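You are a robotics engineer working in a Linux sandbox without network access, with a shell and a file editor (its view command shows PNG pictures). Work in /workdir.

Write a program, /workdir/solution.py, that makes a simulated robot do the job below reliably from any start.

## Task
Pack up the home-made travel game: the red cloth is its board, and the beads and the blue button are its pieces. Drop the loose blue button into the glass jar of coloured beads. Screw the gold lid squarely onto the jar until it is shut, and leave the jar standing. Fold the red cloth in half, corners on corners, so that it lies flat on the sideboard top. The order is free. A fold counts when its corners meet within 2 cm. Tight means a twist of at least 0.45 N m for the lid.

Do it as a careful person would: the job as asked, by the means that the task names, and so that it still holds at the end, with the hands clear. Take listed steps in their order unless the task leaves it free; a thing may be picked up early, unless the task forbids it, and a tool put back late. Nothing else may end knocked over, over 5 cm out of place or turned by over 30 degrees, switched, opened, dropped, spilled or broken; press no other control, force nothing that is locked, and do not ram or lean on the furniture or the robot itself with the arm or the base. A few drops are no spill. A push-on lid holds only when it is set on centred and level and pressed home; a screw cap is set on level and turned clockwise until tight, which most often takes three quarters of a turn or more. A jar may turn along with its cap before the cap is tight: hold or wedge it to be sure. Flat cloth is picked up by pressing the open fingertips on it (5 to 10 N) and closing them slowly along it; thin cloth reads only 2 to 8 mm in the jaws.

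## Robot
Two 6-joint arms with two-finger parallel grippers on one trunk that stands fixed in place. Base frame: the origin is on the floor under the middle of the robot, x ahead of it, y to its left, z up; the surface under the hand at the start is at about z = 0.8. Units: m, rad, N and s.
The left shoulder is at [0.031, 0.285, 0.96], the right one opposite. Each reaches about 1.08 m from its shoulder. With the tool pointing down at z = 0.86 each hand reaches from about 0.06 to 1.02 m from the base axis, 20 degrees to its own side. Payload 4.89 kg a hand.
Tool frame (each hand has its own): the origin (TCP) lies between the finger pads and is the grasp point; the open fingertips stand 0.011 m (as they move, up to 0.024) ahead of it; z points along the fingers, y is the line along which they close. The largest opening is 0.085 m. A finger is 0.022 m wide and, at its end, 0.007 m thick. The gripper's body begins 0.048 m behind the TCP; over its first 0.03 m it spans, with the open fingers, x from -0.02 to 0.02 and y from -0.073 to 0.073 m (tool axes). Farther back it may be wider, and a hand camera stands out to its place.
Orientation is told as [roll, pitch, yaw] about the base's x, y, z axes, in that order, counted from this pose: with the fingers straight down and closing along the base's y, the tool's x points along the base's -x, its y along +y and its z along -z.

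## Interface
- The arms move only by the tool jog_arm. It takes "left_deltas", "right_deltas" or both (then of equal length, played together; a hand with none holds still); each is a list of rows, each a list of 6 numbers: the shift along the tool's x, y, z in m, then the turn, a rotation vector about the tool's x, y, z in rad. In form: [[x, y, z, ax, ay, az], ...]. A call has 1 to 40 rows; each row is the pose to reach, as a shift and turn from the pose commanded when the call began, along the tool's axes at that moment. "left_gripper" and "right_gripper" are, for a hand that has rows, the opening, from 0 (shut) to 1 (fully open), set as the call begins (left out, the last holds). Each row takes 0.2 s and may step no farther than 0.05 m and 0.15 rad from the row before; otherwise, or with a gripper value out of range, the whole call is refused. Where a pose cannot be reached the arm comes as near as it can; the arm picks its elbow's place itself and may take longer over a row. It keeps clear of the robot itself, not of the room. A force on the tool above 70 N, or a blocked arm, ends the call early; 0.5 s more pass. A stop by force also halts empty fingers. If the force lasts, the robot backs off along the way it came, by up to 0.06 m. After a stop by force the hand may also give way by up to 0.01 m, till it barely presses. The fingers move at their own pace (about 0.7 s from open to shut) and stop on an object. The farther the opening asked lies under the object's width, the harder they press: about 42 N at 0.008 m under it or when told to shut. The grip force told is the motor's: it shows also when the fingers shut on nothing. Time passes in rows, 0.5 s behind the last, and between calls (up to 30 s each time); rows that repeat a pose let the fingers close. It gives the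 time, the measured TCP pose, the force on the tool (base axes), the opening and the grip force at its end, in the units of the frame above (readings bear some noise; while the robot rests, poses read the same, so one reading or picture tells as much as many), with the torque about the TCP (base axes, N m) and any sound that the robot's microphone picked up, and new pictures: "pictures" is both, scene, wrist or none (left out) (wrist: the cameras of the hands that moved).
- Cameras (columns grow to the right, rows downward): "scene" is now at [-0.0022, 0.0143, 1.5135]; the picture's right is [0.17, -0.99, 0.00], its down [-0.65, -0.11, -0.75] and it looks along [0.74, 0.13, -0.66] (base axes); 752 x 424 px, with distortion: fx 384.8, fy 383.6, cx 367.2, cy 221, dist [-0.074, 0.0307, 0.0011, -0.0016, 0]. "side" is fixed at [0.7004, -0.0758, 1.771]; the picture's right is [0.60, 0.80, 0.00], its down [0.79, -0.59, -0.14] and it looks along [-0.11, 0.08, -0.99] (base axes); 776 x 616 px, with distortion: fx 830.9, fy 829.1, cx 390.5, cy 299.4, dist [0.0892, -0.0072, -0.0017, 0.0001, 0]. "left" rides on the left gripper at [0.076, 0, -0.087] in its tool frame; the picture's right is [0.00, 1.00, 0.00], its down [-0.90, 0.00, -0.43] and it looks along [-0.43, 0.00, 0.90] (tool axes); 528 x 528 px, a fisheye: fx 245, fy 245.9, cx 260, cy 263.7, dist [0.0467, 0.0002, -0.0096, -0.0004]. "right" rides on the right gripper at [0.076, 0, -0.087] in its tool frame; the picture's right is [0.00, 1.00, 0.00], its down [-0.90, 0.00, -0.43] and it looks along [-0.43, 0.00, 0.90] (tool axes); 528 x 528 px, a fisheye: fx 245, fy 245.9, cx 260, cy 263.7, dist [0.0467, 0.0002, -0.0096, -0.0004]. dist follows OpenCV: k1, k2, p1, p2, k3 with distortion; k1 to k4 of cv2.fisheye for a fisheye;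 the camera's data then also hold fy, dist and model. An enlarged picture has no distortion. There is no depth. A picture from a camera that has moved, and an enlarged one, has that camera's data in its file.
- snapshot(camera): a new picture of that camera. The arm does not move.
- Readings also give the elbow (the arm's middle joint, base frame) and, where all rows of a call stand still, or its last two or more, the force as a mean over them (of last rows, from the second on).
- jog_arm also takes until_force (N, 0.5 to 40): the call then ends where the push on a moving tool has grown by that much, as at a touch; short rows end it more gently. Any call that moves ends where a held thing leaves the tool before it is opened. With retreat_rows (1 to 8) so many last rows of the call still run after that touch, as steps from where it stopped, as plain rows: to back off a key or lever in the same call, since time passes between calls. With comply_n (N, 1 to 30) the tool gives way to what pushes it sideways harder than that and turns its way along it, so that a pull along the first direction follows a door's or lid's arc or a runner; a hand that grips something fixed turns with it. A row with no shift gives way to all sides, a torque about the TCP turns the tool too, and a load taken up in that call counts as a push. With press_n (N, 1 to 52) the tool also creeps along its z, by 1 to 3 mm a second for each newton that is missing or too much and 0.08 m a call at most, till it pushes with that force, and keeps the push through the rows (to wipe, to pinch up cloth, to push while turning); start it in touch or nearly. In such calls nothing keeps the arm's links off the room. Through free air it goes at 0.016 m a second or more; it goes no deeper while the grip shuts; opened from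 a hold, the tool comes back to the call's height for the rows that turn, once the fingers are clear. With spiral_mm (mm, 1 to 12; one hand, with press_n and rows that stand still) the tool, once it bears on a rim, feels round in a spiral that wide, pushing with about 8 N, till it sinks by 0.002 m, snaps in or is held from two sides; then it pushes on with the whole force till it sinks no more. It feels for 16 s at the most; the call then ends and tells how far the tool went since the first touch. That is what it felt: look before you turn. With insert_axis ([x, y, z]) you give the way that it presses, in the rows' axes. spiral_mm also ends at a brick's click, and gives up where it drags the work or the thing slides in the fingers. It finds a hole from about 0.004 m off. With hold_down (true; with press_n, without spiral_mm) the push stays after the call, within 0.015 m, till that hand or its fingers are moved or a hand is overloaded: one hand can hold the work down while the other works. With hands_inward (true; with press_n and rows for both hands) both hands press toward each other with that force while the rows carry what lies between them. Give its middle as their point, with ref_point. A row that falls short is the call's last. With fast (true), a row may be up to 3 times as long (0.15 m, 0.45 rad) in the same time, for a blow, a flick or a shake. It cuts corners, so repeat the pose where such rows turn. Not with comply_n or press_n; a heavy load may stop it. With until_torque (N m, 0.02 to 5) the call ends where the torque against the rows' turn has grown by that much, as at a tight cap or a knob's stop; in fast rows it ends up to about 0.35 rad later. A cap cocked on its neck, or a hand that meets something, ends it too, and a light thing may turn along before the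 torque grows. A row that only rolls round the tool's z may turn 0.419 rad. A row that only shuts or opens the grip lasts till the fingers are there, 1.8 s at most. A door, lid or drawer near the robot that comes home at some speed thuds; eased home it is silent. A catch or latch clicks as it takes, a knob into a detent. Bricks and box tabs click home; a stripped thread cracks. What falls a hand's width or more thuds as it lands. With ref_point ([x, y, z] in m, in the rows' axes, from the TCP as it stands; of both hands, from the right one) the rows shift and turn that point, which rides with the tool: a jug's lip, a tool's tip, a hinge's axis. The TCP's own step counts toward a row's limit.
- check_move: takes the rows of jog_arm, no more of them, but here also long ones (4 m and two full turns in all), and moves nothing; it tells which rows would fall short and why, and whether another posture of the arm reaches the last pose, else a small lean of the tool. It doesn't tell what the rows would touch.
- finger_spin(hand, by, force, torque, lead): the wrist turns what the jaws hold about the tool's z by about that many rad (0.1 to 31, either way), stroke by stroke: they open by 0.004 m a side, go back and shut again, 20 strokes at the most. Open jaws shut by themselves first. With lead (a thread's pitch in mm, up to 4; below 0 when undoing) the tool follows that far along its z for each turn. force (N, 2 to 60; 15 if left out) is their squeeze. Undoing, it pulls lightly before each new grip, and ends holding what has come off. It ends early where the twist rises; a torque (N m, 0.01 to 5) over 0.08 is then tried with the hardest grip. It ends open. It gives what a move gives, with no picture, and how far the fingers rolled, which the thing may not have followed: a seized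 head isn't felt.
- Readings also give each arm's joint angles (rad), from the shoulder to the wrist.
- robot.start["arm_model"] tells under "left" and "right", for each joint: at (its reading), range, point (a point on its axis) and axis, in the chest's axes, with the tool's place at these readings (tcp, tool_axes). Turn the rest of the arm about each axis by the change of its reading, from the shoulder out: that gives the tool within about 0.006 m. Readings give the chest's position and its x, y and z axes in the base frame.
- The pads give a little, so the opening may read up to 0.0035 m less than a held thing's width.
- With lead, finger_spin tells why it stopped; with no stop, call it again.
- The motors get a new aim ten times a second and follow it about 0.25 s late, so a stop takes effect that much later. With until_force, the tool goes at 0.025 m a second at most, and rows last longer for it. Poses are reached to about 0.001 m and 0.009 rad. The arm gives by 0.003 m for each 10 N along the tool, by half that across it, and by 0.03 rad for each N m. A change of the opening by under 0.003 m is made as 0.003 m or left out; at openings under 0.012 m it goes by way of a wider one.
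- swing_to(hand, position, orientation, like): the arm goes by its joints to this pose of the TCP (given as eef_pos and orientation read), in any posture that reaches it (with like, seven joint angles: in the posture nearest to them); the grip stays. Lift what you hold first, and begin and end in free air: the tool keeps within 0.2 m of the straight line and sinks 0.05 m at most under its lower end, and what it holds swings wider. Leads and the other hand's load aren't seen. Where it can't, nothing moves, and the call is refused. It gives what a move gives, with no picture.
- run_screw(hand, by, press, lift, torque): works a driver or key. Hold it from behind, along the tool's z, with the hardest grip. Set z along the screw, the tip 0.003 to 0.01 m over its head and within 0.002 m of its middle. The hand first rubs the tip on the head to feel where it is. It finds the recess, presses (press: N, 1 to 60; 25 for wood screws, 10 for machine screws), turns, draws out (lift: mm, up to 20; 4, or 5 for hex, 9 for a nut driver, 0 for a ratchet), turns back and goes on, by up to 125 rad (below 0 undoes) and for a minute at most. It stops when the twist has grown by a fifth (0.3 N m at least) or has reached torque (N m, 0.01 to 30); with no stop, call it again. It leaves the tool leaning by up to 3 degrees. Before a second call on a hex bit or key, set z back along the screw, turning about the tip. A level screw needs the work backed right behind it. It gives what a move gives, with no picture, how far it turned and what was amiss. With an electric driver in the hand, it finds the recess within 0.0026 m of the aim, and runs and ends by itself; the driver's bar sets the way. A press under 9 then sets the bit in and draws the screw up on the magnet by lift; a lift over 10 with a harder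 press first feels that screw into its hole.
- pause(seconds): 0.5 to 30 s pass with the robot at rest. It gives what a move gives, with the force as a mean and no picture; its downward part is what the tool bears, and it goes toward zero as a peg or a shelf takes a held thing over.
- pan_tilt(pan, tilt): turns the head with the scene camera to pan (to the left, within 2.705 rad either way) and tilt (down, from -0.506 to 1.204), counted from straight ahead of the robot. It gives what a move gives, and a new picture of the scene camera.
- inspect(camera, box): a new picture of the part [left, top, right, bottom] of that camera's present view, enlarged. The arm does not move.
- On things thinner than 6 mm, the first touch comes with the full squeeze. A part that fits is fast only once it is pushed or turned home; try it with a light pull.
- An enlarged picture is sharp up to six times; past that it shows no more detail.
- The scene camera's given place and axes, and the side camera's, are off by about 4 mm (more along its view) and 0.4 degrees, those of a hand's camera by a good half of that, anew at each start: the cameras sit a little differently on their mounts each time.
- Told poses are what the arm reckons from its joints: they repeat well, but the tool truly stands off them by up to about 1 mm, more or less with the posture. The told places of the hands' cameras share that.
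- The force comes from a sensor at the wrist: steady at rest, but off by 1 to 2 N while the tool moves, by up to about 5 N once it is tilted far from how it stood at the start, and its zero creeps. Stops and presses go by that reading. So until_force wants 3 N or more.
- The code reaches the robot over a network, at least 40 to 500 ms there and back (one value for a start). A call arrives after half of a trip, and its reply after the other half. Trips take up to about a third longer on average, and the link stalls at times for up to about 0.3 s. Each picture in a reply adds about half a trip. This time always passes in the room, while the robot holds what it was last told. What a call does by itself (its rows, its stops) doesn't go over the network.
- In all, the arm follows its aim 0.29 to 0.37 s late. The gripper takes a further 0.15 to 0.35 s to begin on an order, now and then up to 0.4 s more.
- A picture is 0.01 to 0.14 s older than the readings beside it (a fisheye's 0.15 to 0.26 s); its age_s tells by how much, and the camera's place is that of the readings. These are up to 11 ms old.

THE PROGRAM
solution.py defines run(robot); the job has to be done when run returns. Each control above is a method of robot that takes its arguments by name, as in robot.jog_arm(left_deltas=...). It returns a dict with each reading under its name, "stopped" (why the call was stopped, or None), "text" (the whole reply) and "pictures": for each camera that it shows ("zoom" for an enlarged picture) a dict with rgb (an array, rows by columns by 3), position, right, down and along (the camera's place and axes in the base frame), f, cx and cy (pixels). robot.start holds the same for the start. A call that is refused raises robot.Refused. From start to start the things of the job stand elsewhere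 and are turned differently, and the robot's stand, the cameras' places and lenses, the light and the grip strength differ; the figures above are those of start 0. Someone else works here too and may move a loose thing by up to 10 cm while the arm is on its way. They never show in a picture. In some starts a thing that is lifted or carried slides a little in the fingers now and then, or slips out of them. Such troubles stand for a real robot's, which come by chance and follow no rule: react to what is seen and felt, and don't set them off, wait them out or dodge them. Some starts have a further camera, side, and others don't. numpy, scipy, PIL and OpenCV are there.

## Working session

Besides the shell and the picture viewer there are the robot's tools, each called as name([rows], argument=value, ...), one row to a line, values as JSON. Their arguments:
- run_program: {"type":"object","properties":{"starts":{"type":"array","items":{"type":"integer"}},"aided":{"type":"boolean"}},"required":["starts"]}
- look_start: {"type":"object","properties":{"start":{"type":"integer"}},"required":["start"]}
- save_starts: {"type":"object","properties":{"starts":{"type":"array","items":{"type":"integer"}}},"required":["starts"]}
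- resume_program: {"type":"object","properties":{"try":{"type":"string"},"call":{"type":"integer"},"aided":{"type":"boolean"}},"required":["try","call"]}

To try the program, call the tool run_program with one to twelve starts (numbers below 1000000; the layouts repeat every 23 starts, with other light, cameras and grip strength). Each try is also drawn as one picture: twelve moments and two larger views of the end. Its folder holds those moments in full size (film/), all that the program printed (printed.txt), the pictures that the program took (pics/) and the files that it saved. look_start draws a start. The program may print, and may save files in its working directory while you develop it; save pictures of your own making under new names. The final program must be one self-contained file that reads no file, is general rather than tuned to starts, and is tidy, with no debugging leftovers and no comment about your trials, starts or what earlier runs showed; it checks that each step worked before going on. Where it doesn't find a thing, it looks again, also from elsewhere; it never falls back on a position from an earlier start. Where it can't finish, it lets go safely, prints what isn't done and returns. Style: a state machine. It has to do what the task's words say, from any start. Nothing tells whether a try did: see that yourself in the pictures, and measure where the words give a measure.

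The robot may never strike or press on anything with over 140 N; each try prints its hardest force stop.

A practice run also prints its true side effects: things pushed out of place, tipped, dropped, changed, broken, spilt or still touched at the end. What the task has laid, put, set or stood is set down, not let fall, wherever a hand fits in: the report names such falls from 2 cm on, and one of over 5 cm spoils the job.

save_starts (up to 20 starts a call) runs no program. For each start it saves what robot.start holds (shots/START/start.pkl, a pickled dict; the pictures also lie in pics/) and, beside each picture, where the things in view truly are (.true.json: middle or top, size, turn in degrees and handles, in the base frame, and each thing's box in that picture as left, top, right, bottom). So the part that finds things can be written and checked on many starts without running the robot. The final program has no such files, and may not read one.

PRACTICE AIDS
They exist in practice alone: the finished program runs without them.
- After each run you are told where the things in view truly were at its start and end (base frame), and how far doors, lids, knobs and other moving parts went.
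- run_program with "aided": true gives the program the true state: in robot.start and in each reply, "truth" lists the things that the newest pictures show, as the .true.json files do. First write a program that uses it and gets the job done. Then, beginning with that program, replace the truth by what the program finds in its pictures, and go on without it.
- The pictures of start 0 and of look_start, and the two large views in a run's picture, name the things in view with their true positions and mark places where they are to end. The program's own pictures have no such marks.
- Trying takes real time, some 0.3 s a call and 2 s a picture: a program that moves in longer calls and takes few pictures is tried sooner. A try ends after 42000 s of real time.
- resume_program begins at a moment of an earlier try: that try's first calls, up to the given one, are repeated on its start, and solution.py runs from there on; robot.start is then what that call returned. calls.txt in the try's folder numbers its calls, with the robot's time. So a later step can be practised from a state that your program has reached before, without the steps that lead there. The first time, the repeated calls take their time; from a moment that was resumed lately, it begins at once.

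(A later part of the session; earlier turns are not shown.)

View /workdir/m.png

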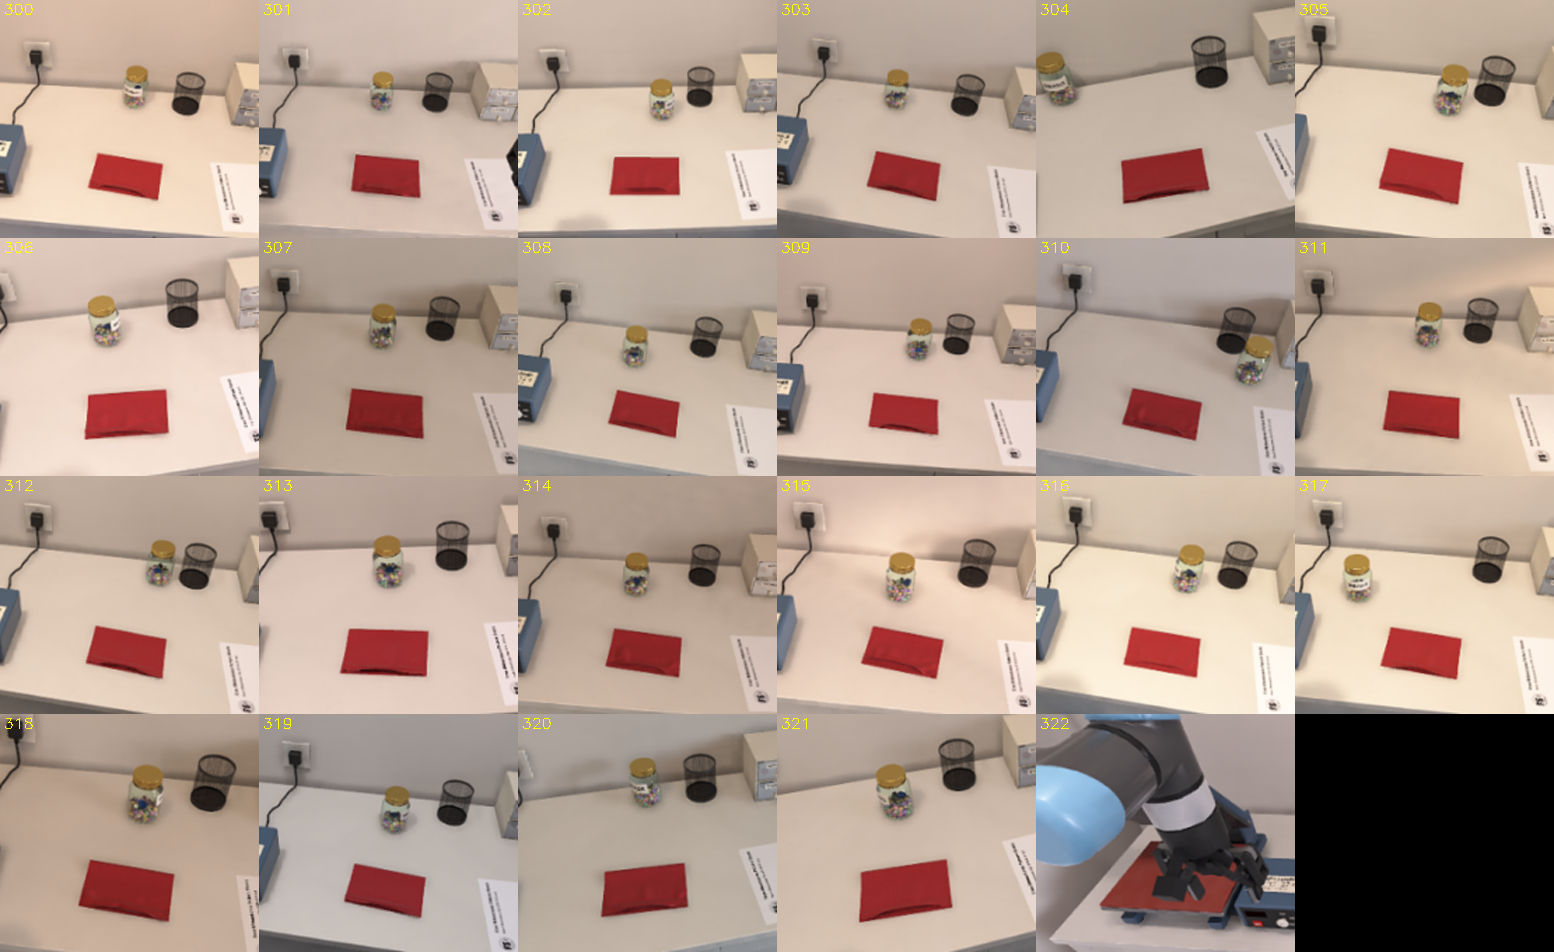

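```bash
cd /workdir && cp $(ls runs/056_start322/film/*.png | tail -1) m.png
```

```text
(no output)
```

View /workdir/m.png

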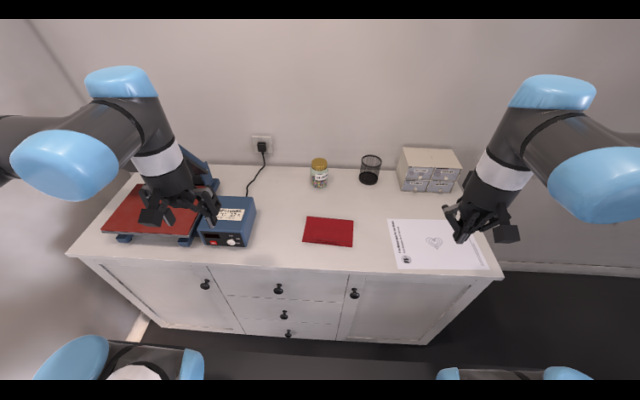

